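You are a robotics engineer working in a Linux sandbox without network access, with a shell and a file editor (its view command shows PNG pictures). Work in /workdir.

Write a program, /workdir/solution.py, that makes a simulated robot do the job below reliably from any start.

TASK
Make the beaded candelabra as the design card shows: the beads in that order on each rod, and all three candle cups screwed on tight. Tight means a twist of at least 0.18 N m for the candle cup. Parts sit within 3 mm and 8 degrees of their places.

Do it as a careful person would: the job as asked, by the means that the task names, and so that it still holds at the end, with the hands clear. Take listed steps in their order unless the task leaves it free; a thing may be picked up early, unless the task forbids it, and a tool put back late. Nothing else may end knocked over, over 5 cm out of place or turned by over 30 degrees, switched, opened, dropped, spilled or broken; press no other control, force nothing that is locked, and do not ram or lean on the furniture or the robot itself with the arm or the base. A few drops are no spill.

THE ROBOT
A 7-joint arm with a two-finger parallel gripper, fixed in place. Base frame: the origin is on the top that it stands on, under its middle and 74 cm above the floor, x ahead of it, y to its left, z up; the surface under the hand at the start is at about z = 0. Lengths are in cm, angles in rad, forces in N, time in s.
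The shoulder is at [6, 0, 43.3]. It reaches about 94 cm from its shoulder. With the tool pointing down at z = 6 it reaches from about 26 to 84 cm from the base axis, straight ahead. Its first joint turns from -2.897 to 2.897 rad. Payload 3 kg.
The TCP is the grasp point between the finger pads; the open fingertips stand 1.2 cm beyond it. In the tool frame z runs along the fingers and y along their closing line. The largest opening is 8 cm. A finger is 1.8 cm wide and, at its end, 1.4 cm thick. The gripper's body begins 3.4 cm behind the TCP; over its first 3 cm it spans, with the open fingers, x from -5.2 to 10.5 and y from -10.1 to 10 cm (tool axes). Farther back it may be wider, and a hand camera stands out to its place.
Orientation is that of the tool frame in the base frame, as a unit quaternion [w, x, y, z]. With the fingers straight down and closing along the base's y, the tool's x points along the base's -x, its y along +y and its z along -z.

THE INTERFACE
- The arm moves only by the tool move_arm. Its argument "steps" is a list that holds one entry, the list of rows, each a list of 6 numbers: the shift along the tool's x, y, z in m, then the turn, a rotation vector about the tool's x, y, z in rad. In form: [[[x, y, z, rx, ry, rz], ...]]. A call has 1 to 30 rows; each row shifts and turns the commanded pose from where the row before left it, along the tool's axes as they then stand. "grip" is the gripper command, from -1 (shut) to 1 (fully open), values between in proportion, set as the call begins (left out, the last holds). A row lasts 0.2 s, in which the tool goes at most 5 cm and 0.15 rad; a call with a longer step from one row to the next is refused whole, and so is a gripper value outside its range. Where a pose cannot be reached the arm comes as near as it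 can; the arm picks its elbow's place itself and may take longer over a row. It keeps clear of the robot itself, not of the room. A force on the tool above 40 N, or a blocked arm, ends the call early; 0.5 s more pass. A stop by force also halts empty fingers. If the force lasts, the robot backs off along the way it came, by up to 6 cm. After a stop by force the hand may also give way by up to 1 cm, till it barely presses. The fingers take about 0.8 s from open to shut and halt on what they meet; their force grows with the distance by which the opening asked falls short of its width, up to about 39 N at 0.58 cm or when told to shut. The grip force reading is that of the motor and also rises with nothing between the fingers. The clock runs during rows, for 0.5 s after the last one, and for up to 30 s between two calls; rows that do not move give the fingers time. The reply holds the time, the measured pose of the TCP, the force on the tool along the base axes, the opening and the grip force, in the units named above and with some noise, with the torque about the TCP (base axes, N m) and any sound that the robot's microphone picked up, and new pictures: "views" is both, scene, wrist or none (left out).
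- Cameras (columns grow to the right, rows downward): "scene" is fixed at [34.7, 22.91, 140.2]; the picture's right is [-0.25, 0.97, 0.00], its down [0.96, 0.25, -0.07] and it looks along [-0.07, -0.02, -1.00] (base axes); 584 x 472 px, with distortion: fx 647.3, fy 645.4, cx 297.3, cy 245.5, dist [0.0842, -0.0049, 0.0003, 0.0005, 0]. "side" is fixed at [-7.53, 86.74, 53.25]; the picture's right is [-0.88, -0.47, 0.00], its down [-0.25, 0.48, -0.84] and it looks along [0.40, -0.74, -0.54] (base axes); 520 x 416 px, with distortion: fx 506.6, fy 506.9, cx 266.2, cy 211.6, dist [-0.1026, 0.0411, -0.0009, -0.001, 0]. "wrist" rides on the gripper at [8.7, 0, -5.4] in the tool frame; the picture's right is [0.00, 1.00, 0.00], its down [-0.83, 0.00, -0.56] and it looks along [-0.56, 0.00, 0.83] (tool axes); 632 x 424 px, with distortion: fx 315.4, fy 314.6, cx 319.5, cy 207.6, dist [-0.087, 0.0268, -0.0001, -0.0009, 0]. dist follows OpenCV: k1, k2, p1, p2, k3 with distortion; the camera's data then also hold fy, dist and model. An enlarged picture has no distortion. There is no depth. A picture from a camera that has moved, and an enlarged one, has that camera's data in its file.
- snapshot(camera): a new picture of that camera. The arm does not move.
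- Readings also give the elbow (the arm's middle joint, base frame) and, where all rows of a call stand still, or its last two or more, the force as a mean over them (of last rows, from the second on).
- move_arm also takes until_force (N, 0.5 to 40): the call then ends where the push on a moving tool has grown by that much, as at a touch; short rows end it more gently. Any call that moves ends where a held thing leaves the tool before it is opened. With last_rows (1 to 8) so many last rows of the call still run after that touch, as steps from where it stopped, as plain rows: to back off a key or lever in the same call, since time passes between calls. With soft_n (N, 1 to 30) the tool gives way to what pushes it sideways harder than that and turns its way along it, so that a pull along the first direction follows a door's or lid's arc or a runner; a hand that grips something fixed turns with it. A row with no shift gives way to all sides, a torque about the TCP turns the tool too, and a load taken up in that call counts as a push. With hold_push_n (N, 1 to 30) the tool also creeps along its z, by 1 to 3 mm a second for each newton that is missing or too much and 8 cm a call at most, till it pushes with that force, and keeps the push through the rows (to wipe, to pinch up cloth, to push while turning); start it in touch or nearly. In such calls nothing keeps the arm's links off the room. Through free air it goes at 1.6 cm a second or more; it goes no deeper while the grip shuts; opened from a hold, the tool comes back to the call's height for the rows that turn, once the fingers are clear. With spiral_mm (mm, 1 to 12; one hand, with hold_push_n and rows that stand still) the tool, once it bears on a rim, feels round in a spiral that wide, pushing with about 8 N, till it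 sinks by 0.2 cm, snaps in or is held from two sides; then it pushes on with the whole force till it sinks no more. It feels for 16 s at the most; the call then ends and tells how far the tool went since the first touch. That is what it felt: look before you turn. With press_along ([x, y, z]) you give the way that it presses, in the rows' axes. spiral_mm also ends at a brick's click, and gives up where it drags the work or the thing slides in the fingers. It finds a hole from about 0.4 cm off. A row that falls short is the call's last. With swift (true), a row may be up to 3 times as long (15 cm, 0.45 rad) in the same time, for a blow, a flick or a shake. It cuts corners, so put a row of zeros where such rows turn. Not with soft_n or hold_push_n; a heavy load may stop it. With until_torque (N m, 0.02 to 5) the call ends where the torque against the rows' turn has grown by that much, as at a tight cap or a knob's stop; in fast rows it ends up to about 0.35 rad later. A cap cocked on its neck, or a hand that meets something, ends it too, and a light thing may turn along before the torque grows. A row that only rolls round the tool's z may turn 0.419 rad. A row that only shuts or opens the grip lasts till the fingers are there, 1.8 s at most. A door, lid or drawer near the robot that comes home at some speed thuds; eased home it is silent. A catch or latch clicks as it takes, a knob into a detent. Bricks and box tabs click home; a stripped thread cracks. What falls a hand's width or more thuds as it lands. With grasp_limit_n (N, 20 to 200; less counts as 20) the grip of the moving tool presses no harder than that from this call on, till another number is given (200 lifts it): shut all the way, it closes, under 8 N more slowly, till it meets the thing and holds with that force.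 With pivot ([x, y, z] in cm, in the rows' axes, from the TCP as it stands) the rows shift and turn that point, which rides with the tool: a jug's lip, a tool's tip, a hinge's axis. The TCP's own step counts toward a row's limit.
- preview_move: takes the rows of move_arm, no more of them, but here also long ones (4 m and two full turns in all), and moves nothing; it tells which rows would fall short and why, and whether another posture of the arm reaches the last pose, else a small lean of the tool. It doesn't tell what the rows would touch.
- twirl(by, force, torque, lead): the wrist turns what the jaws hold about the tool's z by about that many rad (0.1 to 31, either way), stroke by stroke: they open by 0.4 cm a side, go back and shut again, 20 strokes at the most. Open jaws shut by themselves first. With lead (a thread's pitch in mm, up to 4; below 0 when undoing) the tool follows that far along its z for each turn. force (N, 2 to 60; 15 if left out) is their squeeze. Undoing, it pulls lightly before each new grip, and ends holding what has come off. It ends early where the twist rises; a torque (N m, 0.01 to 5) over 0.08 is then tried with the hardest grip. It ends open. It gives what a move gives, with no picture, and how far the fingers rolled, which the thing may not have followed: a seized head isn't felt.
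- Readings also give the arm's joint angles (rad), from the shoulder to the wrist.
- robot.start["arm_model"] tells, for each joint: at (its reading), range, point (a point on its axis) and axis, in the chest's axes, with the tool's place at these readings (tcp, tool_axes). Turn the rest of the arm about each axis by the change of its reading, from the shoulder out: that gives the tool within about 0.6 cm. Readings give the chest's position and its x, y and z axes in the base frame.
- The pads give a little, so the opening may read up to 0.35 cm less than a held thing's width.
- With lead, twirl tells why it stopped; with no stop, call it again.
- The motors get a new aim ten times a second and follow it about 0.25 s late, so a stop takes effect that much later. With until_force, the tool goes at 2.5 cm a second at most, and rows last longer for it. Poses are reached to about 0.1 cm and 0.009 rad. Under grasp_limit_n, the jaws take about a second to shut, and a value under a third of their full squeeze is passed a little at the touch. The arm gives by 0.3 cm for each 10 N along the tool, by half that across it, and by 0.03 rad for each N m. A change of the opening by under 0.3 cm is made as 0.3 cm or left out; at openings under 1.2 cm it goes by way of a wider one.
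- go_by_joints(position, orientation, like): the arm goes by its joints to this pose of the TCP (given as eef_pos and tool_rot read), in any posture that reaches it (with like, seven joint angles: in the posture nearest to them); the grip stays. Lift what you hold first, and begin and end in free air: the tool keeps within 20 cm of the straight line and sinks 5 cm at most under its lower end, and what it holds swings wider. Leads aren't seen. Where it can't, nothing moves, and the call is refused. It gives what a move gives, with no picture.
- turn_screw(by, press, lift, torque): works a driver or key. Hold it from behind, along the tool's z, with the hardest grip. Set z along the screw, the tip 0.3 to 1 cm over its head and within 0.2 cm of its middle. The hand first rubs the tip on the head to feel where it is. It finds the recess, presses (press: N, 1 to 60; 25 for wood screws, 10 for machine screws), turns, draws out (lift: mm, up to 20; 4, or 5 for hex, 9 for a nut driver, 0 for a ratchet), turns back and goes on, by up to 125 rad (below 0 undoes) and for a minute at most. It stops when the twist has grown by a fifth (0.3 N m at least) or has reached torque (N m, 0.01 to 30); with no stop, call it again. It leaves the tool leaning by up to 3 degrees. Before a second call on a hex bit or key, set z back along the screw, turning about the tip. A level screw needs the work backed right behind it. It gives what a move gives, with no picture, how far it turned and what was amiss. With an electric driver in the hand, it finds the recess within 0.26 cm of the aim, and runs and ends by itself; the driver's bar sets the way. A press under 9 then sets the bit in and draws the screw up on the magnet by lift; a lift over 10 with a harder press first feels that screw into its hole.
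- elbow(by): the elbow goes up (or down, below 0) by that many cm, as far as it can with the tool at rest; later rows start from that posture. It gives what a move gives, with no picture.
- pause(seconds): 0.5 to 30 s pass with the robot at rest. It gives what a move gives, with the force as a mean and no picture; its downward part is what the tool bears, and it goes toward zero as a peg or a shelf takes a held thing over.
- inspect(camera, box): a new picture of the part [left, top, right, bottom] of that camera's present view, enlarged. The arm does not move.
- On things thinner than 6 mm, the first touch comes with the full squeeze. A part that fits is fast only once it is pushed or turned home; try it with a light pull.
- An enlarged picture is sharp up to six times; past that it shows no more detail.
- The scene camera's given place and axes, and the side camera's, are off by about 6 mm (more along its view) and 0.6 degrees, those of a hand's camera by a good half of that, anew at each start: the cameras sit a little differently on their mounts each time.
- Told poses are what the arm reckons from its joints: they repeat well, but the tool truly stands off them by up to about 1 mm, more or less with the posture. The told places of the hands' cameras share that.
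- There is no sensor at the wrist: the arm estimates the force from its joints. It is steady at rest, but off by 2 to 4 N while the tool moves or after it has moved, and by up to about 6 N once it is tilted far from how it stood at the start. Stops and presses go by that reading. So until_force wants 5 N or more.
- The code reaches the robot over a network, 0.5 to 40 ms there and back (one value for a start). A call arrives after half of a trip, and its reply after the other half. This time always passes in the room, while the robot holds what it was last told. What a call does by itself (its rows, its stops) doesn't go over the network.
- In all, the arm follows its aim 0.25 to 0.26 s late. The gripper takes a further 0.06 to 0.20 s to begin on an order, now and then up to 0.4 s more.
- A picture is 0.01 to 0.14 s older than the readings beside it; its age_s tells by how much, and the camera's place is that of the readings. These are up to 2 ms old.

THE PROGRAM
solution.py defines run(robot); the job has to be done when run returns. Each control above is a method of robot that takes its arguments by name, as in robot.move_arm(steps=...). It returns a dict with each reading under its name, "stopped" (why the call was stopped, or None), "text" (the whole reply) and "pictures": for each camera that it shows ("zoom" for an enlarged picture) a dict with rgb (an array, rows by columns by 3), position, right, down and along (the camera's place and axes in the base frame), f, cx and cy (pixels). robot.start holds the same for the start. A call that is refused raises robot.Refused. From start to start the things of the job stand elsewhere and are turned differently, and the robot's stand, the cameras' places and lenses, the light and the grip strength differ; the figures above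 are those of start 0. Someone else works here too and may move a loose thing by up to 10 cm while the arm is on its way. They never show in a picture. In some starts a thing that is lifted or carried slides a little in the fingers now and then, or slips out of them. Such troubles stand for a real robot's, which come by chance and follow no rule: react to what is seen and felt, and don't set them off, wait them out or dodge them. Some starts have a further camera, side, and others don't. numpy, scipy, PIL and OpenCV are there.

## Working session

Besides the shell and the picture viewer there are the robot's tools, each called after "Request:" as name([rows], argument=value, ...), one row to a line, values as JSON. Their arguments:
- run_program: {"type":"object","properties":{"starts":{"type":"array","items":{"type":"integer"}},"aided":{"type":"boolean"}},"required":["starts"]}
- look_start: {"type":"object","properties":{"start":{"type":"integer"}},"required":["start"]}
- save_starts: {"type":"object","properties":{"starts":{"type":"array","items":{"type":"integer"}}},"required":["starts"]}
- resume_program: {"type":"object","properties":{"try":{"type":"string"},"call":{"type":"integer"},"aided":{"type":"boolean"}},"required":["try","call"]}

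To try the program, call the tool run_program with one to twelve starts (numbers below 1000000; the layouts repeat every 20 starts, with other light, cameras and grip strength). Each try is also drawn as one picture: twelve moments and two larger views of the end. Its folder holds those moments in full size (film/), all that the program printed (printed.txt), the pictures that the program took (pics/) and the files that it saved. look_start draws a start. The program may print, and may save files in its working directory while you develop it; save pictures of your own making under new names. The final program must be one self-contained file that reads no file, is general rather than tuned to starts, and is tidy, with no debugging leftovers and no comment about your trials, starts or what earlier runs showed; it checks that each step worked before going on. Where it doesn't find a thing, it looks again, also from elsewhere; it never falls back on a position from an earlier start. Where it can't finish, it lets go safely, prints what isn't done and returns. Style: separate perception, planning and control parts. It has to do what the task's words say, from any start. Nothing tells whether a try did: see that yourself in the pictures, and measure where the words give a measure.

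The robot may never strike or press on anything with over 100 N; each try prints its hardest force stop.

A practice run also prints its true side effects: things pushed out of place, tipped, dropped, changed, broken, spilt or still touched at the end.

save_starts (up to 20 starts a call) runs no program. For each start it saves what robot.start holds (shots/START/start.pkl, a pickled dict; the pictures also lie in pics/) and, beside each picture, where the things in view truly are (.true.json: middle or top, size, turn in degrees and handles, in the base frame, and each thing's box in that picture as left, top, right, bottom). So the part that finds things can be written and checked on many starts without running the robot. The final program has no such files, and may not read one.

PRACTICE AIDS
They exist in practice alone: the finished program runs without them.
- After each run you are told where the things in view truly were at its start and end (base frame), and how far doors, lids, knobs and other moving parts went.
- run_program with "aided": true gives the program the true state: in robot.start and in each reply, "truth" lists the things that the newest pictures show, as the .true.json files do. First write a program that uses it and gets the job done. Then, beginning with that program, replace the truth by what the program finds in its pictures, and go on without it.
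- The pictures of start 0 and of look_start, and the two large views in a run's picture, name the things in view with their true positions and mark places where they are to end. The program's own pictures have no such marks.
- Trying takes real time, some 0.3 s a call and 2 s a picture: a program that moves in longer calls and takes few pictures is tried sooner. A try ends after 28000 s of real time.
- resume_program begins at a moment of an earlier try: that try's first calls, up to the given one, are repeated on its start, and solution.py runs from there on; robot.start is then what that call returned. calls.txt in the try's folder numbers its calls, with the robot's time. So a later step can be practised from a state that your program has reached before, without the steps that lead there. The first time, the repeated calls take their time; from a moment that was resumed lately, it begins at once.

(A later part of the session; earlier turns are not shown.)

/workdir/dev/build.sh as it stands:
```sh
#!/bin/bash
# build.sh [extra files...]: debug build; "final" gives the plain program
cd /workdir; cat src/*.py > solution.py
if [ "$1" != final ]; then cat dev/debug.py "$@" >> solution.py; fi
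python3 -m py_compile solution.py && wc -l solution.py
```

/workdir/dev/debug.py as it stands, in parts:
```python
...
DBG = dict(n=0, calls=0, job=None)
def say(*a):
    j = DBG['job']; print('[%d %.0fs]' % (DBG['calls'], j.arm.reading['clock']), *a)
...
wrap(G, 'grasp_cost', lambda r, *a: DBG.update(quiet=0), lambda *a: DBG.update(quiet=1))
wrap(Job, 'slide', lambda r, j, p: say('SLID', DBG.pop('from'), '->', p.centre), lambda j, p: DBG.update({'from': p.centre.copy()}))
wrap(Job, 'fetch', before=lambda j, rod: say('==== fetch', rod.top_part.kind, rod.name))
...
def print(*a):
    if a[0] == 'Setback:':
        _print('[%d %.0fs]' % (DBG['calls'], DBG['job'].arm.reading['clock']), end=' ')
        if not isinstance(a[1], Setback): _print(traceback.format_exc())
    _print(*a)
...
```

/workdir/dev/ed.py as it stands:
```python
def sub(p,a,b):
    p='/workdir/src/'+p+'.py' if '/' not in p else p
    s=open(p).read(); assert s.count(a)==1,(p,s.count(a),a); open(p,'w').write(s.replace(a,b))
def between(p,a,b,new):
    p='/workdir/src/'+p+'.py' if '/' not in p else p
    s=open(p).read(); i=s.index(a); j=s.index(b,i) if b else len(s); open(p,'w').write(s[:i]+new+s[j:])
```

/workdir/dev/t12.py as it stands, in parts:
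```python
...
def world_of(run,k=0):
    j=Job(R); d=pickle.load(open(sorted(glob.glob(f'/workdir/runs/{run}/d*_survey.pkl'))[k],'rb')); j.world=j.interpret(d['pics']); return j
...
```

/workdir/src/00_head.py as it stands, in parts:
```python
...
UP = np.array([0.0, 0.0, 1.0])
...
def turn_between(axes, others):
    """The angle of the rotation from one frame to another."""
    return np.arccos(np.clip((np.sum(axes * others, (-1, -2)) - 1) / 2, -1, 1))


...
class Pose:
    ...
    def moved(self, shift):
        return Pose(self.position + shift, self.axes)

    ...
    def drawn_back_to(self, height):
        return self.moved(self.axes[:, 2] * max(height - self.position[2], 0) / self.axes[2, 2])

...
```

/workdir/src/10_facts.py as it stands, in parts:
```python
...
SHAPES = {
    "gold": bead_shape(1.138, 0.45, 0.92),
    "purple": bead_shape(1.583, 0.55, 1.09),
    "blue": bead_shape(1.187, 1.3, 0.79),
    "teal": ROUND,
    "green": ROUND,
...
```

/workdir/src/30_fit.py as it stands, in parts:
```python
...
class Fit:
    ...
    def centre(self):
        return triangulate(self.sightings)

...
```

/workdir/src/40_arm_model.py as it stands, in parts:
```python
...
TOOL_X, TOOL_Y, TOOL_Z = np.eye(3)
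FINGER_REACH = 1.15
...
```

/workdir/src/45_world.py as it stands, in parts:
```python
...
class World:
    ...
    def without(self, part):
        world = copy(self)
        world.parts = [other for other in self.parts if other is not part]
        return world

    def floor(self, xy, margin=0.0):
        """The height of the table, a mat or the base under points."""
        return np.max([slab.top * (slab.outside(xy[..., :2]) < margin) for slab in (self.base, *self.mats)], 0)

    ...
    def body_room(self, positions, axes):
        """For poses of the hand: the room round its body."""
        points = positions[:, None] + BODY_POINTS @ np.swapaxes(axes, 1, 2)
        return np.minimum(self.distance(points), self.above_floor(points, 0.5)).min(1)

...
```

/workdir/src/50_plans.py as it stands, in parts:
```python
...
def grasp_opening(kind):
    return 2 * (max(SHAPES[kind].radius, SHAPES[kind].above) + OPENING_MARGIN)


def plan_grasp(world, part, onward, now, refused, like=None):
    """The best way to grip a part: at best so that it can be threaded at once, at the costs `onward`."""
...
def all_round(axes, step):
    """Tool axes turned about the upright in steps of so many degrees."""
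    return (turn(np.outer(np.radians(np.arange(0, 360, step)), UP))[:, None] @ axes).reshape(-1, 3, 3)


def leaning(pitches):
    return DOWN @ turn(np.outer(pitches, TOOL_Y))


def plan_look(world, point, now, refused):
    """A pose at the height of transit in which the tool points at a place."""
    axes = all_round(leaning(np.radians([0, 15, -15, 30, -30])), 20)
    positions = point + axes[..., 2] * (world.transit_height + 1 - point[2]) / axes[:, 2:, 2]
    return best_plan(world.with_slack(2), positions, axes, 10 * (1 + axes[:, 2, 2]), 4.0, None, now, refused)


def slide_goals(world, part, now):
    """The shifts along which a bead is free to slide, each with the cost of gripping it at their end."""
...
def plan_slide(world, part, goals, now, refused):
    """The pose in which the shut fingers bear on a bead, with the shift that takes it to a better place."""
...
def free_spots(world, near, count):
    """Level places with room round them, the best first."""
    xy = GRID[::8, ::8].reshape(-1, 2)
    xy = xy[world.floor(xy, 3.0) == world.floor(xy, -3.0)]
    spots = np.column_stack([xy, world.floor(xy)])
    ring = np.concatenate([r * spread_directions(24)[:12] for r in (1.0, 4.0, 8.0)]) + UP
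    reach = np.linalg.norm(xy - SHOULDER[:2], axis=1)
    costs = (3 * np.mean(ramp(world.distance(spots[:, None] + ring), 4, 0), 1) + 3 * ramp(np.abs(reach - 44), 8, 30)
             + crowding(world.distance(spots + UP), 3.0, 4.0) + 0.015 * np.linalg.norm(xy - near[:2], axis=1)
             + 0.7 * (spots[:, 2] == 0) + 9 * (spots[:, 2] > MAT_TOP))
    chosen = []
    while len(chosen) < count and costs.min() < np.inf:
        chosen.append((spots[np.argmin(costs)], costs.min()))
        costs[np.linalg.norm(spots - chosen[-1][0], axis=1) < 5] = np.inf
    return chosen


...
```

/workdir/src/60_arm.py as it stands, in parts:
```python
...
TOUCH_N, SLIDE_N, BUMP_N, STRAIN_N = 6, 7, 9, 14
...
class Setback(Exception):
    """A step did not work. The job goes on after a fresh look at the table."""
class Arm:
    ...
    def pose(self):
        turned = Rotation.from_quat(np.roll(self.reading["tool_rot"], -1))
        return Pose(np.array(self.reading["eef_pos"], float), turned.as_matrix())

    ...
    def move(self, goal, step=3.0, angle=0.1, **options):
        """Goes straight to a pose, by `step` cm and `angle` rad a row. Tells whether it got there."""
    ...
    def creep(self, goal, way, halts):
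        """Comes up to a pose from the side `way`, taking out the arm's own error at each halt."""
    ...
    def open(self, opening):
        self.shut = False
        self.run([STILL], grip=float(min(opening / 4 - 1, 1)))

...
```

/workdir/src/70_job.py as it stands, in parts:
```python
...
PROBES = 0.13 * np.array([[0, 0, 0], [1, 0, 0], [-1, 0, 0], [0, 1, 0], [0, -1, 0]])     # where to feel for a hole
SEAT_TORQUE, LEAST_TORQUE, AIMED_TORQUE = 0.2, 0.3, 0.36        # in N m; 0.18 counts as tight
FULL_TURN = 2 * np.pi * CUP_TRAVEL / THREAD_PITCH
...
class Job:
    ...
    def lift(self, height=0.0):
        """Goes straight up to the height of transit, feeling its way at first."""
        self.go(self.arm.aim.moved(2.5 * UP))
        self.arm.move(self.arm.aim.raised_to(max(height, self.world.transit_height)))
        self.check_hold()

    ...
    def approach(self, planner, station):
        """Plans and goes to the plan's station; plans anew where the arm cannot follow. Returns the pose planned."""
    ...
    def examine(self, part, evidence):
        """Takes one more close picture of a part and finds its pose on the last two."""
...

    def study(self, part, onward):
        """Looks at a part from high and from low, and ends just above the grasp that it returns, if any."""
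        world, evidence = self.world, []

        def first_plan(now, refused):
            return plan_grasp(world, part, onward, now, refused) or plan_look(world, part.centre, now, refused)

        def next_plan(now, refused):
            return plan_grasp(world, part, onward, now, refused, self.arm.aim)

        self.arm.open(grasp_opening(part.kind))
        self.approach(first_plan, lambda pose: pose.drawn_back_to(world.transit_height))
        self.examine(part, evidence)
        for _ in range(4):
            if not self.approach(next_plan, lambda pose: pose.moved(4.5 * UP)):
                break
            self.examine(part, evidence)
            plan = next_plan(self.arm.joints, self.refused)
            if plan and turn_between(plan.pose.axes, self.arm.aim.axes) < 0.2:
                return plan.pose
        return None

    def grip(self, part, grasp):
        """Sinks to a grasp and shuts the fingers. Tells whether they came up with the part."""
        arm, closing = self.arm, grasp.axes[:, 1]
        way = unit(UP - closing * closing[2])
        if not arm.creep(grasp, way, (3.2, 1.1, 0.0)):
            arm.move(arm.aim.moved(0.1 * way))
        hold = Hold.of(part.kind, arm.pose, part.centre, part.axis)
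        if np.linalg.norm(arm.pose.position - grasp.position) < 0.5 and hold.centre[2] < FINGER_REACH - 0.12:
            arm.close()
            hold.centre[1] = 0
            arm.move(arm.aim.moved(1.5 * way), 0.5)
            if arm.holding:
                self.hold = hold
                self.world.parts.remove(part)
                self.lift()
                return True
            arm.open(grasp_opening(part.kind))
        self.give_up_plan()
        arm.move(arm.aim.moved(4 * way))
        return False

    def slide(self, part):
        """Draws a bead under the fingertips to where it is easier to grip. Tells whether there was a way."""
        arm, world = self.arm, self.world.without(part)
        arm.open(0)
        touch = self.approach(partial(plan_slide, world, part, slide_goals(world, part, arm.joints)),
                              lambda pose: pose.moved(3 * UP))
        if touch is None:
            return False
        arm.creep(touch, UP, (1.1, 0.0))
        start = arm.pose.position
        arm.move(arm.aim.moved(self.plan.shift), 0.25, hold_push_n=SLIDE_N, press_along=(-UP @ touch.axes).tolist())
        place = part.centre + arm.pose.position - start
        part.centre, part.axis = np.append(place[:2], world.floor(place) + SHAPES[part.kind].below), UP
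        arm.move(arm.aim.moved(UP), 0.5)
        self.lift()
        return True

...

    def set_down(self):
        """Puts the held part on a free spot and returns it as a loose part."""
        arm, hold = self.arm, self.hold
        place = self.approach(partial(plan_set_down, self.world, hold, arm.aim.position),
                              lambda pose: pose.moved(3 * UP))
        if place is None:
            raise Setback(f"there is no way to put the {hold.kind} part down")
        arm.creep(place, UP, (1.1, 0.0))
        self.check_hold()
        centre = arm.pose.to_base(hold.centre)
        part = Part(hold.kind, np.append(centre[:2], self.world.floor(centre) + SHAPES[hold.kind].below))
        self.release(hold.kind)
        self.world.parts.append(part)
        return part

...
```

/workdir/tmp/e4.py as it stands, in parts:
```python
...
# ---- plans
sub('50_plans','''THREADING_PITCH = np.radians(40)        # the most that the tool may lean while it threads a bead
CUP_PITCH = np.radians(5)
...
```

```bash
cd /workdir; for s in 2 13 17; do echo == $s; grep -v "^Not done\|END\| base " runs/026_start$s/printed.txt | cut -c1-175; done
```

```text
== 2
[77 55s] ==== try Part(kind='gold', centre=array([  0.  , -24.5 ,   0.45]), score=0.9308127164840698, axis=array([0., 0., 1.]))
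[78 66s] plan_grasp NONE 2.3s
[78 66s] plan_look [  4.95 -22.7   20.1 ] yaw -160 pitch -15 roll 0 cost 1.3 q [-1.1  0.1 -0.   2.9  2.3 -0.3 -0.6] 0.0s
[87 77s] d002 fit gold n1 c [ -0.12 -24.41   0.71] d [-0.12  0.09  0.26] ax [0.02 0.01 1.  ] sc 2.45 0.5s
[87 77s] plan_grasp [  0.05 -24.44   1.8 ] yaw -20 pitch 40 roll 0 cost 26.7 q [-1.6 -0.1  0.1  2.9 -0.9  0.8 -0.3] 2.5s
[98 99s] d003 fit gold n2 c [ -0.26 -24.42   0.52] d [-0.19 -0.02 -0.28] ax [-0.   -0.01  1.  ] sc 2.42 0.6s
[98 99s] plan_grasp NONE 2.3s
[98 99s] plan_grasp NONE 2.3s
[99 105s] plan_slide [ -0.26 -24.43   2.07] yaw -135 pitch 0 roll 0 cost 23.8 q [-2.6  0.2  0.9  2.7  2.6 -0.4 -2. ] 3.5s
[107 143s] !! preview_move None None None ['would fall short: row 2, 3 (row 2: joint 3 at its end (1 is at the shoulder); short by 6.6 cm and 0.0 rad; another posture of the a
[107 143s] plan_slide [ -0.83 -23.85   2.54] yaw -135 pitch 0 roll -24 cost 24.7 q [-1.5 -0.1 -0.3  3.  -0.7  0.7  1.2] 3.7s
[117 164s] creep True left [ 0.02 -0.09  0.05] of 0.00 F [-1.5, 2.4, 0.6] tilt 0.003
[121 171s] SLID [ -0.26 -24.43   0.47] -> [ -2.89 -23.41   0.45]
[122 173s] plan_grasp [ -3.1  -23.62   1.3 ] yaw -135 pitch 0 roll 0 cost 11.9 q [-1.2  0.2 -0.9  2.7 -2.7 -0.4 -3.3] 2.0s
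[133 187s] d004 fit gold n1 c [ -2.74 -23.51   0.4 ] d [ 0.15 -0.11 -0.05] ax [-0.02  0.05  1.  ] sc 2.28 0.5s
[133 187s] plan_grasp [ -2.73 -23.5    1.3 ] yaw -135 pitch 0 roll 0 cost 11.6 q [-1.2  0.2 -0.9  2.7 -2.6 -0.4 -3.3] 1.7s
[139 200s] d005 fit gold n2 c [ -2.7  -23.48   0.53] d [0.03 0.02 0.08] ax [0.02 0.03 1.  ] sc 2.38 0.7s
[139 200s] plan_grasp [ -2.73 -23.51   1.32] yaw -135 pitch 0 roll 0 cost 11.6 q [-1.2  0.2 -0.9  2.7 -2.6 -0.4 -3.3] 1.7s
[142 207s] creep True left [ 0.01 -0.01  0.02] of 0.00 F [-0.8, 1.8, 0.3] tilt 0.002
[148 213s] d006 fit gold n1 c [ -2.65 -23.35  18.33] d [-0.01  0.03  0.08] ax [0.01 0.   1.  ] sc 2.23 0.4s
[148 213s] hold [ 0.02 -0.04  0.8 ] [ 0.01  0.01 -1.  ] was [-0.    0.    0.87] [ 0.  0. -1.] gap 2.15
[148 213s] plan_set_down [-27.96 -25.     1.3 ] yaw -45 pitch 1 roll 0 cost 2.0 q [-2.6  0.2  0.   2.7 -0.1  0.3 -1.7] 0.1s
[151 217s] REFUSED go_by_joints it found no way there; nothing moved
[151 217s] plan_set_down [  7.97 -49.03   1.3 ] yaw 180 pitch 1 roll 0 cost 2.2 q [-1.4  0.3 -0.1  2.4  0.1  0.4  1.5] 0.1s
[154 221s] REFUSED go_by_joints it found no way there; nothing moved
[154 221s] plan_set_down [ 13.96 -48.98   1.3 ] yaw 105 pitch 1 roll 0 cost 2.3 q [-1.5  0.3  0.1  2.4 -0.1  0.4 -3.2] 0.1s
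[162 236s] creep True left [ 0.02 -0.02 -0.03] of 0.00 F [-0.1, 0.7, 0.1] tilt 0.002
[165 240s] ==== try Part(kind='gold', centre=array([53.25, 13.5 ,  1.25]), score=0.9586373567581177, axis=array([0., 0., 1.]))
[166 242s] plan_grasp [53.25 13.5   2.1 ] yaw 135 pitch 0 roll 0 cost 0.6 q [ 0.2  0.3  0.   2.4 -0.   0.4 -2.1] 0.0s
[173 249s] d007 fit gold n1 c [53.11 13.39  1.42] d [-0.14 -0.11  0.17] ax [ 0.01 -0.02  1.  ] sc 2.41 0.5s
[173 249s] plan_grasp [53.07 13.44  2.1 ] yaw 135 pitch 0 roll 0 cost 0.6 q [ 0.2  0.3  0.   2.4 -0.   0.4 -2.1] 0.0s
[177 256s] d008 fit gold n2 c [53.1  13.41  1.32] d [ 0.03 -0.03  0.07] ax [ 0.02 -0.02  1.  ] sc 2.44 0.6s
[177 256s] plan_grasp [53.07 13.44  2.12] yaw 135 pitch 0 roll 0 cost 0.6 q [ 0.2  0.3  0.   2.4 -0.   0.4 -2.1] 0.0s
[180 261s] plan_slide [53.07 13.44  2.87] yaw 135 pitch 0 roll 0 cost 1.3 q [ 0.2  0.3  0.   2.4 -0.   0.4 -2.1] 1.5s
[184 273s] creep True left [0.04 0.   0.09] of 0.00 F [1.3, 0.9, 3.1] tilt 0.005
[188 280s] SLID [53.07 13.44  1.27] -> [50.96 11.36  1.25]
[189 281s] plan_grasp [50.96 11.36  2.1 ] yaw 50 pitch 0 roll 0 cost 0.6 q [ 0.2  0.2  0.   2.5 -0.   0.4 -0.6] 0.0s
[196 286s] d009 fit gold n1 c [51.01 11.36  1.41] d [0.04 0.   0.16] ax [-0.02 -0.03  1.  ] sc 2.36 0.5s
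[196 286s] plan_grasp [51.05 11.4   2.1 ] yaw 50 pitch 0 roll 0 cost 0.4 q [ 0.2  0.2  0.   2.5 -0.   0.4 -0.6] 0.0s
[200 293s] d010 fit gold n2 c [51.02 11.38  1.31] d [-0.03 -0.03  0.05] ax [-0.02 -0.02  1.  ] sc 2.35 0.6s
[200 293s] plan_grasp [51.04 11.4   2.11] yaw 50 pitch 0 roll 0 cost 0.4 q [ 0.2  0.2  0.   2.5 -0.   0.4 -0.6] 0.0s
[203 298s] creep True left [-0.05  0.03  0.01] of 0.00 F [-0.1, 1.5, -0.2] tilt 0.003
[209 305s] d011 fit gold n1 c [50.89 11.4  18.3 ] d [-0.18 -0.06  0.07] ax [-0.01 -0.02  1.  ] sc 2.15 0.4s
[209 305s] hold [0.05 0.11 0.82] [ 0.02 -0.01 -1.  ] was [-0.01  0.    0.86] [-0. -0. -1.] gap 2.18
[209 305s] plan_set_down [52.11 10.96  2.08] yaw 45 pitch 0 roll 0 cost 0.9 q [ 0.3  0.3 -0.   2.5  0.   0.4 -0.6] 0.1s
[213 315s] creep False left [-0.03  0.01  0.02] of 0.00 F [-0.7, 1.5, -0.4] tilt 0.002
== 13
[77 56s] ==== try Part(kind='purple', centre=array([24.25, -3.  ,  0.55]), score=0.8880278468132019, axis=array([0., 0., 1.]))
[78 68s] plan_grasp [24.14 -2.9   1.44] yaw 140 pitch -10 roll 0 cost 7.2 q [ 0.5  0.2 -0.9  2.8 -2.6 -0.4 -0.2] 0.7s
[87 78s] d002 fit purple n1 c [24.05 -2.98  0.82] d [-0.2   0.02  0.27] ax [0.04 0.15 0.99] sc 2.00 0.5s
[87 78s] plan_grasp [24.04 -2.84  1.76] yaw -176 pitch 0 roll 8 cost 6.9 q [ 0.3  0.  -0.1  2.9  2.6 -0.3  0.7] 0.5s
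[99 98s] d003 fit purple n2 c [24.15 -3.06  0.93] d [ 0.11 -0.09  0.11] ax [0.07 0.18 0.98] sc 1.98 0.6s
[99 98s] plan_grasp [24.14 -2.9   1.86] yaw -175 pitch -0 roll 10 cost 5.5 q [ 0.3  0.   0.1  2.9  2.5 -0.3  0.9] 0.3s
[102 103s] creep True left [0.06 0.02 0.02] of 0.00 F [1.4, -3.7, 0.4] tilt 0.005
[108 110s] d004 fit purple n1 c [24.24 -2.88 18.14] d [ 0.09 -0.07  0.  ] ax [0.13 0.24 0.96] sc 1.86 0.4s
[108 110s] hold [-0.02  0.08  0.99] [ 0.15 -0.05 -0.99] was [-0.06  0.    0.97] [ 0.08 -0.   -1.  ] gap 3.09
[108 110s] plan_set_down [ 39.88 -19.05   2.39] yaw -120 pitch 7 roll 0 cost 1.3 q [-0.8  0.1  0.3  2.7  0.3  0.3  1.3] 0.1s
[116 125s] creep True left [-0.03  0.03  0.  ] of 0.00 F [-1.2, -1.0, 4.1] tilt 0.005
[119 129s] ==== try Part(kind='gold', centre=array([28.  , 30.  ,  0.45]), score=0.9237952828407288, axis=array([0., 0., 1.]))
[120 130s] plan_grasp [28.   29.45  1.3 ] yaw 90 pitch 0 roll 0 cost 4.7 q [ 0.7  0.   0.2  2.8 -0.   0.3 -0.6] 0.2s
[128 138s] d005 fit gold n1 c [27.88 30.1   0.94] d [-0.12  0.1   0.49] ax [-0.02 -0.51  0.86] sc 2.22 0.5s
[128 138s] plan_grasp [27.88 29.47  1.73] yaw 100 pitch -5 roll -8 cost 4.6 q [ 1.   0.1 -0.1  2.9 -0.3  0.  -0.6] 0.1s
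[132 145s] d006 fit gold n2 c [27.86 30.09  0.94] d [-0.02 -0.01  0.01] ax [-0.03 -0.57  0.82] sc 2.26 0.6s
[132 145s] plan_grasp [27.83 29.53  1.78] yaw 99 pitch 0 roll -8 cost 4.8 q [ 1.3  0.  -0.4  2.9 -0.5  0.1 -0.3] 0.1s
[135 150s] plan_slide [27.86 30.09  2.99] yaw -15 pitch 0 roll 0 cost 1.4 q [ 0.9  0.1  0.1  2.8 -0.   0.3  1.2] 1.4s
[143 167s] creep True left [0.03 0.01 0.02] of 0.00 F [-0.1, -1.3, -0.6] tilt 0.001
[147 173s] SLID [27.86 30.09  0.94] -> [26.71 27.36  0.45]
[148 175s] plan_grasp [26.71 27.36  1.3 ] yaw 110 pitch 0 roll 0 cost 0.7 q [ 0.7 -0.   0.2  2.9  0.   0.3 -1. ] 0.0s
[156 182s] d007 fit gold n1 c [27.11 27.64  0.73] d [0.4  0.27 0.28] ax [-0.04 -0.01  1.  ] sc 2.45 0.5s
[156 182s] plan_grasp [27.09 27.73  1.31] yaw 110 pitch 0 roll 0 cost 0.8 q [ 1.2  0.  -0.3  2.9  0.   0.3 -1. ] 0.0s
[160 189s] d008 fit gold n2 c [27.1  27.68  0.52] d [ 0.01 -0.05  0.06] ax [-0.01 -0.02  1.  ] sc 2.49 0.6s
[160 189s] plan_grasp [27.09 27.71  1.32] yaw 110 pitch 0 roll 0 cost 0.8 q [ 1.2  0.  -0.3  2.9  0.   0.3 -1. ] 0.0s
[163 194s] creep True left [ 0.01 -0.01 -0.05] of 0.00 F [-0.4, -1.7, 0.7] tilt 0.006
[169 201s] d009 fit gold n1 c [27.03 27.57 18.32] d [-0.03 -0.06  0.01] ax [-0.   -0.01  1.  ] sc 2.27 0.4s
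[169 201s] hold [0.04 0.07 0.81] [ 0.01  0.01 -1.  ] was [-0.01  0.    0.8 ] [-0. -0. -1.] gap 2.18
[169 201s] plan_set_down [13.92 35.04  1.3 ] yaw -150 pitch 1 roll 0 cost 1.7 q [ 1.1  0.   0.2  2.9 -0.1  0.3 -2.3] 0.1s
[176 215s] creep True left [-0.01  0.03  0.04] of 0.00 F [-1.4, -2.9, 0.4] tilt 0.003
== 17
[78 59s] ==== try Part(kind='gold', centre=array([17.5 , 17.25,  1.25]), score=0.8590373992919922, axis=array([0., 0., 1.]))
[79 70s] plan_grasp NONE 2.2s
[79 70s] plan_look [21.37 14.   20.1 ] yaw -40 pitch 15 roll 0 cost 1.7 q [ 0.4  0.1 -0.1  2.8 -2.6 -0.4 -2.7] 0.2s
[88 81s] d002 fit gold n1 c [17.37 17.13  1.31] d [-0.13 -0.12  0.06] ax [-0.05  0.06  1.  ] sc 2.44 0.5s
[88 81s] plan_grasp NONE 2.0s
[89 85s] plan_slide NONE 3.9s
[89 85s] SLID [17.37 17.13  1.25] -> [17.37 17.13  1.25]
[89 85s] Setback: the fingers do not get hold of the gold part
[91 97s] !! move_arm [21.37, 13.96, 24.77] [1.1, -0.9, -1.5] 0.0 ['out of reach, approached as far as the arm can: row 2 (row 2: joint 6 at its end (1 is at the shoulder); sho
[91 98s] ==== try Part(kind='gold', centre=array([ 69.5 , -22.  ,   0.45]), score=0.7189513444900513, axis=array([0., 0., 1.]))
[92 99s] plan_grasp NONE 2.0s
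[92 99s] plan_look [ 69.5 -22.   20.1] yaw -60 pitch 0 roll 0 cost 0.7 q [-0.4  0.7  0.   1.7 -0.   0.8  0.7] 0.0s
[101 111s] d003 fit gold n1 c [ 69.87 -22.04   0.8 ] d [ 0.37 -0.04  0.35] ax [ 0.35 -0.36  0.87] sc 2.28 0.5s
[101 111s] plan_grasp [ 69.79 -21.95   1.99] yaw 134 pitch 35 roll 0 cost 20.7 q [-0.4  0.6  0.   1.9 -1.4  0.3 -1.4] 0.7s
[110 132s] d004 fit gold n2 c [ 69.82 -21.99   1.02] d [-0.03  0.03  0.12] ax [ 0.34 -0.36  0.87] sc 2.33 0.6s
[110 132s] plan_grasp [ 69.89 -22.06   2.11] yaw -47 pitch -25 roll -0 cost 23.3 q [-0.   0.7 -0.3  2.  -0.2  0.2  0.8] 0.4s
[110 132s] plan_grasp [ 69.89 -22.06   2.11] yaw -47 pitch -25 roll -0 cost 23.3 q [-0.   0.7 -0.3  2.  -0.2  0.2  0.8] 0.4s
[119 154s] d005 fit gold n2 c [ 69.84 -21.96   0.99] d [ 0.02  0.02 -0.03] ax [ 0.34 -0.35  0.87] sc 1.79 0.7s
[119 154s] plan_grasp [ 69.91 -22.03   2.08] yaw -46 pitch -25 roll -0 cost 21.8 q [-0.   0.7 -0.3  2.  -0.2  0.2  0.7] 0.4s
[122 160s] creep True left [-0.01 -0.01  0.01] of 0.00 F [1.5, -1.8, -1.0] tilt 0.005
[128 166s] d006 fit gold n1 c [ 69.8  -21.95  18.01] d [ 0.02 -0.03 -0.02] ax [ 0.39 -0.39  0.84] sc 1.95 0.4s
[128 166s] hold [ 0.58 -0.03  0.96] [-0.85  0.01 -0.52] was [0.56 0.   0.96] [-0.82  0.   -0.58] gap 2.12
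[128 166s] plan_set_down [ 48.67 -28.28   1.68] yaw 45 pitch 30 roll 0 cost 2.0 q [-0.4  0.4 -0.   2.2 -0.7  0.8 -0.7] 0.1s
[132 171s] !! go_by_joints [53.38, -27.16, 32.31] [0.4, 0.0, -0.5] 1.05 ['heard: thud', 'stopped: the held thing left the tool; the commanded pose is now the measured one']
[132 172s] plan_set_down [ 47.77 -29.96   1.68] yaw -105 pitch 30 roll 0 cost 2.0 q [-0.7  0.4 -0.   2.1  0.6  0.9  0.6] 0.1s
[133 173s] Setback: the gold part has left the fingers
```

```bash
cd /workdir && python3 - <<'E'
import sys; sys.path.insert(0,'dev')
from ed import *
between('70_job','    def study(self','    def grip(self','''    def glance(self, part, onward):
        """Looks at a part from the height of transit. Returns the pictures taken."""
        world, evidence = self.world, []

        def planner(now, refused):
            return plan_grasp(world, part, onward, now, refused) or plan_look(world, part.centre, now, refused)

        self.arm.open(grasp_opening(part.kind))
        self.approach(planner, lambda pose: pose.drawn_back_to(world.transit_height))
        self.examine(part, evidence)
        return evidence

    def close_in(self, part, onward, evidence):
        """Looks at a part from close by and ends just above the grasp that it returns, if there is one."""
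        def planner(now, refused):
            return plan_grasp(self.world, part, onward, now, refused, self.arm.aim)

        self.arm.open(grasp_opening(part.kind))
        for _ in range(4):
            if not self.approach(planner, lambda pose: pose.moved(4.5 * UP)):
                break
            self.examine(part, evidence)
            plan = planner(self.arm.joints, self.refused)
            if plan and turn_between(plan.pose.axes, self.arm.aim.axes) < 0.2:
                return plan.pose
        return None

''')
between('70_job','    def slide(self','    def set_down(self','''    def slide(self, part, worth):
        """Draws a bead under the fingertips to a better place, if that costs less than it is worth."""
        arm, world = self.arm, self.world.without(part)
        goals = slide_goals(world, part, arm.joints)

        def planner(now, refused):
            plan = plan_slide(world, part, goals, now, refused)
            return plan if plan and plan.cost < worth else None

        touch = self.approach(planner, lambda pose: pose.moved(3 * UP))
        if touch is None:
            return False
        arm.open(0)
        arm.creep(touch, UP, (1.1, 0.0))
        start = arm.pose.position
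        arm.move(arm.aim.moved(self.plan.shift), 0.25, hold_push_n=SLIDE_N, press_along=(-UP @ touch.axes).tolist())
        place = part.centre + arm.pose.position - start
        part.centre, part.axis = np.append(place[:2], world.floor(place) + SHAPES[part.kind].below), UP
        arm.move(arm.aim.moved(UP), 0.5)
        self.lift()
        return True

    def pick(self, part, onward):
        """Takes a part up. A bead that is hard to grip where it lies is first slid to a better place."""
        misses = slides = 0
        while misses < 3:
            evidence = self.glance(part, onward)
            plan = plan_grasp(self.world, part, onward, self.arm.joints, self.refused)
            cost = plan.cost if plan and misses < 2 else np.inf
            if cost > SLIDE_ABOVE.get(part.kind, np.inf) and slides < 2 and self.slide(part, cost - 2):
                slides += 1
                continue
            grasp = self.close_in(part, onward, evidence)
            if grasp and self.grip(part, grasp):
                return
            misses += 1 if plan else 3
        raise Setback(f"the fingers do not get hold of the {part.kind} part")

''')
sub('70_job','SEAT_TORQUE, LEAST','SLIDE_ABOVE = {"gold": 9, "purple": 9, "blue": 40, "teal": 40, "green": 40}     # grasp costs; only flat beads slide well\nSEAT_TORQUE, LEAST')
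sub('50_plans','''    xy = xy[world.floor(xy, 3.0) == world.floor(xy, -3.0)]
''','''    xy = xy[(world.floor(xy, 3.0) == world.floor(xy, -3.0)) & (world.floor(xy, 12.0) > 0)]
''')
sub('50_plans','"""Level places with room round them, the best first."""','"""Level places on or near the mats with room round them, the best first."""')
sub('/workdir/dev/debug.py',"lambda r, j, p: say('SLID', DBG.pop('from'), '->', p.centre), lambda j, p: DBG","lambda r, j, p, w: say('SLID', r, 'worth %.1f' % w, DBG.pop('from'), '->', p.centre), lambda j, p, w: DBG")
E
dev/build.sh final; cd dev; cat > t14.py <<'E'
from t12 import *
j=world_of('026_start17'); w=j.world
p=min(w.parts,key=lambda p:np.linalg.norm(p.centre[:2]-[17,17])); p.centre=np.array([17.37,17.13,1.25]); w=w.without(p)
q=np.array([0.4,0.1,-0.1,2.8,-2.6,-0.4,-2.7])
G=slide_goals(w,p,q); print([(s[:2].round(1).tolist(),round(float(c),1)) for s,c in G])
for name,W in (('all',w),('none',copy(w))):
  if name=='none': W.parts=[]
  for pitch in (-30,30,40,45,50,55,60):
    axes=all_round(leaning(np.radians([pitch])),15)
    lowest = FINGER_REACH * TOOL_Z - np.sign(axes[:, 2].round(1)) * [0.9, 1.4, 0]
    pos=p.centre+.45*UP-np.einsum('nij,nj->ni',axes,lowest)
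    print(name,pitch,' body',W.body_room(pos,axes).round(1))
print([(x.kind,x.centre) for x in w.parts if np.linalg.norm(x.centre-p.centre)<16])
E
python3 t14.py
```

```text
1963 solution.py
[([4.2, 4.2], 3.8), ([5.5, 2.3], 5.0), ([4.2, -4.2], 5.2), ([3.0, 0.0], 5.8), ([2.8, 1.1], 6.7), ([2.8, -1.1], 6.9), ([2.1, -2.1], 9.5), ([2.1, 2.1], 9.6)]
all -30  body [-6.5 -8.8 -8.9 -7.3 -5.7 -5.7 -5.7 -5.7 -4.9 -3.8 -2.6 -1.5 -0.2 -0.6 -1.  -1.8 -2.5 -2.9 -3.3 -4.6 -5.7 -5.7 -5.7 -4.4]
all 30  body [ 0.3  0.1 -0.7 -1.8 -2.5 -2.9 -3.3 -4.6 -5.7 -5.7 -5.7 -4.5 -4.5 -4.5 -4.5 -4.  -4.9 -5.7 -5.7 -5.7 -4.9 -3.8 -2.6 -1.5]
all 40  body [-0.5  0.2 -0.1 -1.  -2.2 -2.4 -3.4 -4.4 -5.8 -6.5 -6.5 -4.8 -5.5 -5.4 -5.3 -7.1 -7.4 -6.5 -6.5 -6.3 -4.7 -3.4 -2.4 -0.5]
all 45  body [-0.8 -0.2 -0.2 -0.7 -1.7 -2.4 -3.3 -4.6 -5.8 -6.9 -6.9 -5.2 -5.7 -5.6 -5.5 -7.9 -7.5 -6.9 -6.9 -6.2 -4.6 -3.5 -2.4 -1. ]
all 50  body [-0.8 -0.4 -0.6 -0.6 -1.3 -2.4 -2.9 -4.6 -6.1 -7.3 -7.  -5.8 -6.1 -6.1 -6.1 -7.8 -7.7 -7.3 -7.3 -6.2 -4.9 -3.5 -2.  -1.1]
all 55  body [-0.8 -0.5 -1.1 -1.1 -0.8 -2.  -2.5 -4.3 -6.3 -7.8 -7.1 -6.4 -6.5 -6.9 -6.9 -8.2 -7.4 -7.3 -7.8 -6.4 -4.9 -3.2 -1.5 -1.1]
all 60  body [-0.8 -0.5 -1.2 -1.3 -0.4 -1.5 -2.7 -4.1 -6.2 -8.2 -7.1 -7.  -6.5 -7.  -7.  -7.9 -8.3 -7.3 -7.8 -6.4 -4.7 -2.9 -1.1 -1. ]
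none -30  body [-6.5 -8.8 -8.9 -7.3 -5.7 -5.7 -5.7 -5.7 -4.9 -3.8 -2.6 -1.5 -0.2 -0.6 -0.7 -1.8 -2.5 -2.9 -3.3 -4.6 -5.7 -5.7 -5.7 -4.4]
none 30  body [ 0.3  0.1 -0.7 -1.8 -2.5 -2.9 -3.3 -4.6 -5.7 -5.7 -5.7 -4.5 -4.5 -4.5 -4.5 -4.  -4.9 -5.7 -5.7 -5.7 -4.9 -3.8 -2.6 -1.5]
none 40  body [ 0.8  0.7 -0.1 -1.  -2.2 -2.4 -3.4 -4.4 -5.8 -6.5 -6.5 -4.8 -5.5 -5.4 -5.3 -7.1 -7.4 -6.5 -6.5 -6.3 -4.7 -3.4 -2.4 -0.5]
none 45  body [ 1.2  1.1  0.1 -0.7 -1.7 -2.4 -3.3 -4.6 -5.8 -6.9 -6.9 -5.2 -5.7 -5.6 -5.5 -7.9 -7.5 -6.9 -6.9 -6.2 -4.6 -3.5 -2.4  0. ]
none 50  body [ 1.   1.   0.4 -0.3 -1.3 -2.4 -2.9 -4.6 -6.1 -7.3 -7.  -5.8 -6.1 -6.1 -6.1 -7.8 -7.7 -7.3 -7.3 -6.2 -4.9 -3.5 -2.   0.6]
none 55  body [ 0.4  0.4  0.4  0.1 -0.8 -2.  -2.5 -4.3 -6.3 -7.8 -7.1 -6.4 -6.5 -6.9 -6.9 -8.2 -7.4 -7.3 -7.8 -6.4 -4.9 -3.2 -1.5  0.4]
none 60  body [-0.1 -0.1 -0.1 -0.1 -0.4 -1.5 -2.7 -4.1 -6.2 -8.2 -7.1 -7.  -6.5 -7.  -7.  -7.9 -8.3 -7.3 -7.8 -6.4 -4.7 -2.9 -1.1 -0.1]
[('teal', array([17.25, 24.75,  2.05])), ('green', array([24.25, 14.75,  2.05])), ('cup', array([29.  , 25.75,  3.1 ])), ('gold', array([21.25, 27.  ,  1.25])), ('blue', array([18.25, 30.5 ,  2.1 ]))]
```

```bash
cd /workdir && ls src dev && wc -l src/*.py && awk 'length>120 {print FILENAME": "FNR}' solution.py; cat dev/mall.sh; cat dev/build.sh
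```

```text
dev:
S.py
build.sh
cal.pkl
cal.py
col.py
debug.py
digest.py
ed.py
fchk.py
fchk2.py
geo.py
kin.py
lg.sh
lib0.py
lib1.py
m.py
mall.sh
mk.sh
mock.py
mounts.pkl
ortho.py
showfit.py
showw.py
sv.py
t1.py
t10.py
t11.py
t12.py
t13.py
t14.py
t2.py
t3.py
t4.py
t5.py
t6.py
t7.py
t8.py
t9.py
worlds.py

src:
00_head.py
10_facts.py
20_views.py
25_survey.py
30_fit.py
40_arm_model.py
45_world.py
50_plans.py
60_arm.py
70_job.py
   85 src/00_head.py
  121 src/10_facts.py
   82 src/20_views.py
  251 src/25_survey.py
  193 src/30_fit.py
   94 src/40_arm_model.py
  110 src/45_world.py
  370 src/50_plans.py
  166 src/60_arm.py
  491 src/70_job.py
 1963 total
solution.py: 1476
cd /workdir/dev; export OMP_NUM_THREADS=1 OPENBLAS_NUM_THREADS=1
rm -f ../tmp/m_*.txt; echo "$@" | tr ' ' '\n' | xargs -P2 -I{} sh -c 'timeout 280 python3 mock.py {} > ../tmp/m_{}.txt 2>&1'
for l in "$@"; do cat ../tmp/m_$l.txt; done | cut -c1-170 | awk '/===/{delete seen} !/plan_grasp/ || !(seen[substr($0,1,28)]++)'
#!/bin/bash
# build.sh [extra files...]: debug build; "final" gives the plain program
cd /workdir; cat src/*.py > solution.py
if [ "$1" != final ]; then cat dev/debug.py "$@" >> solution.py; fi
python3 -m py_compile solution.py && wc -l solution.py
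```

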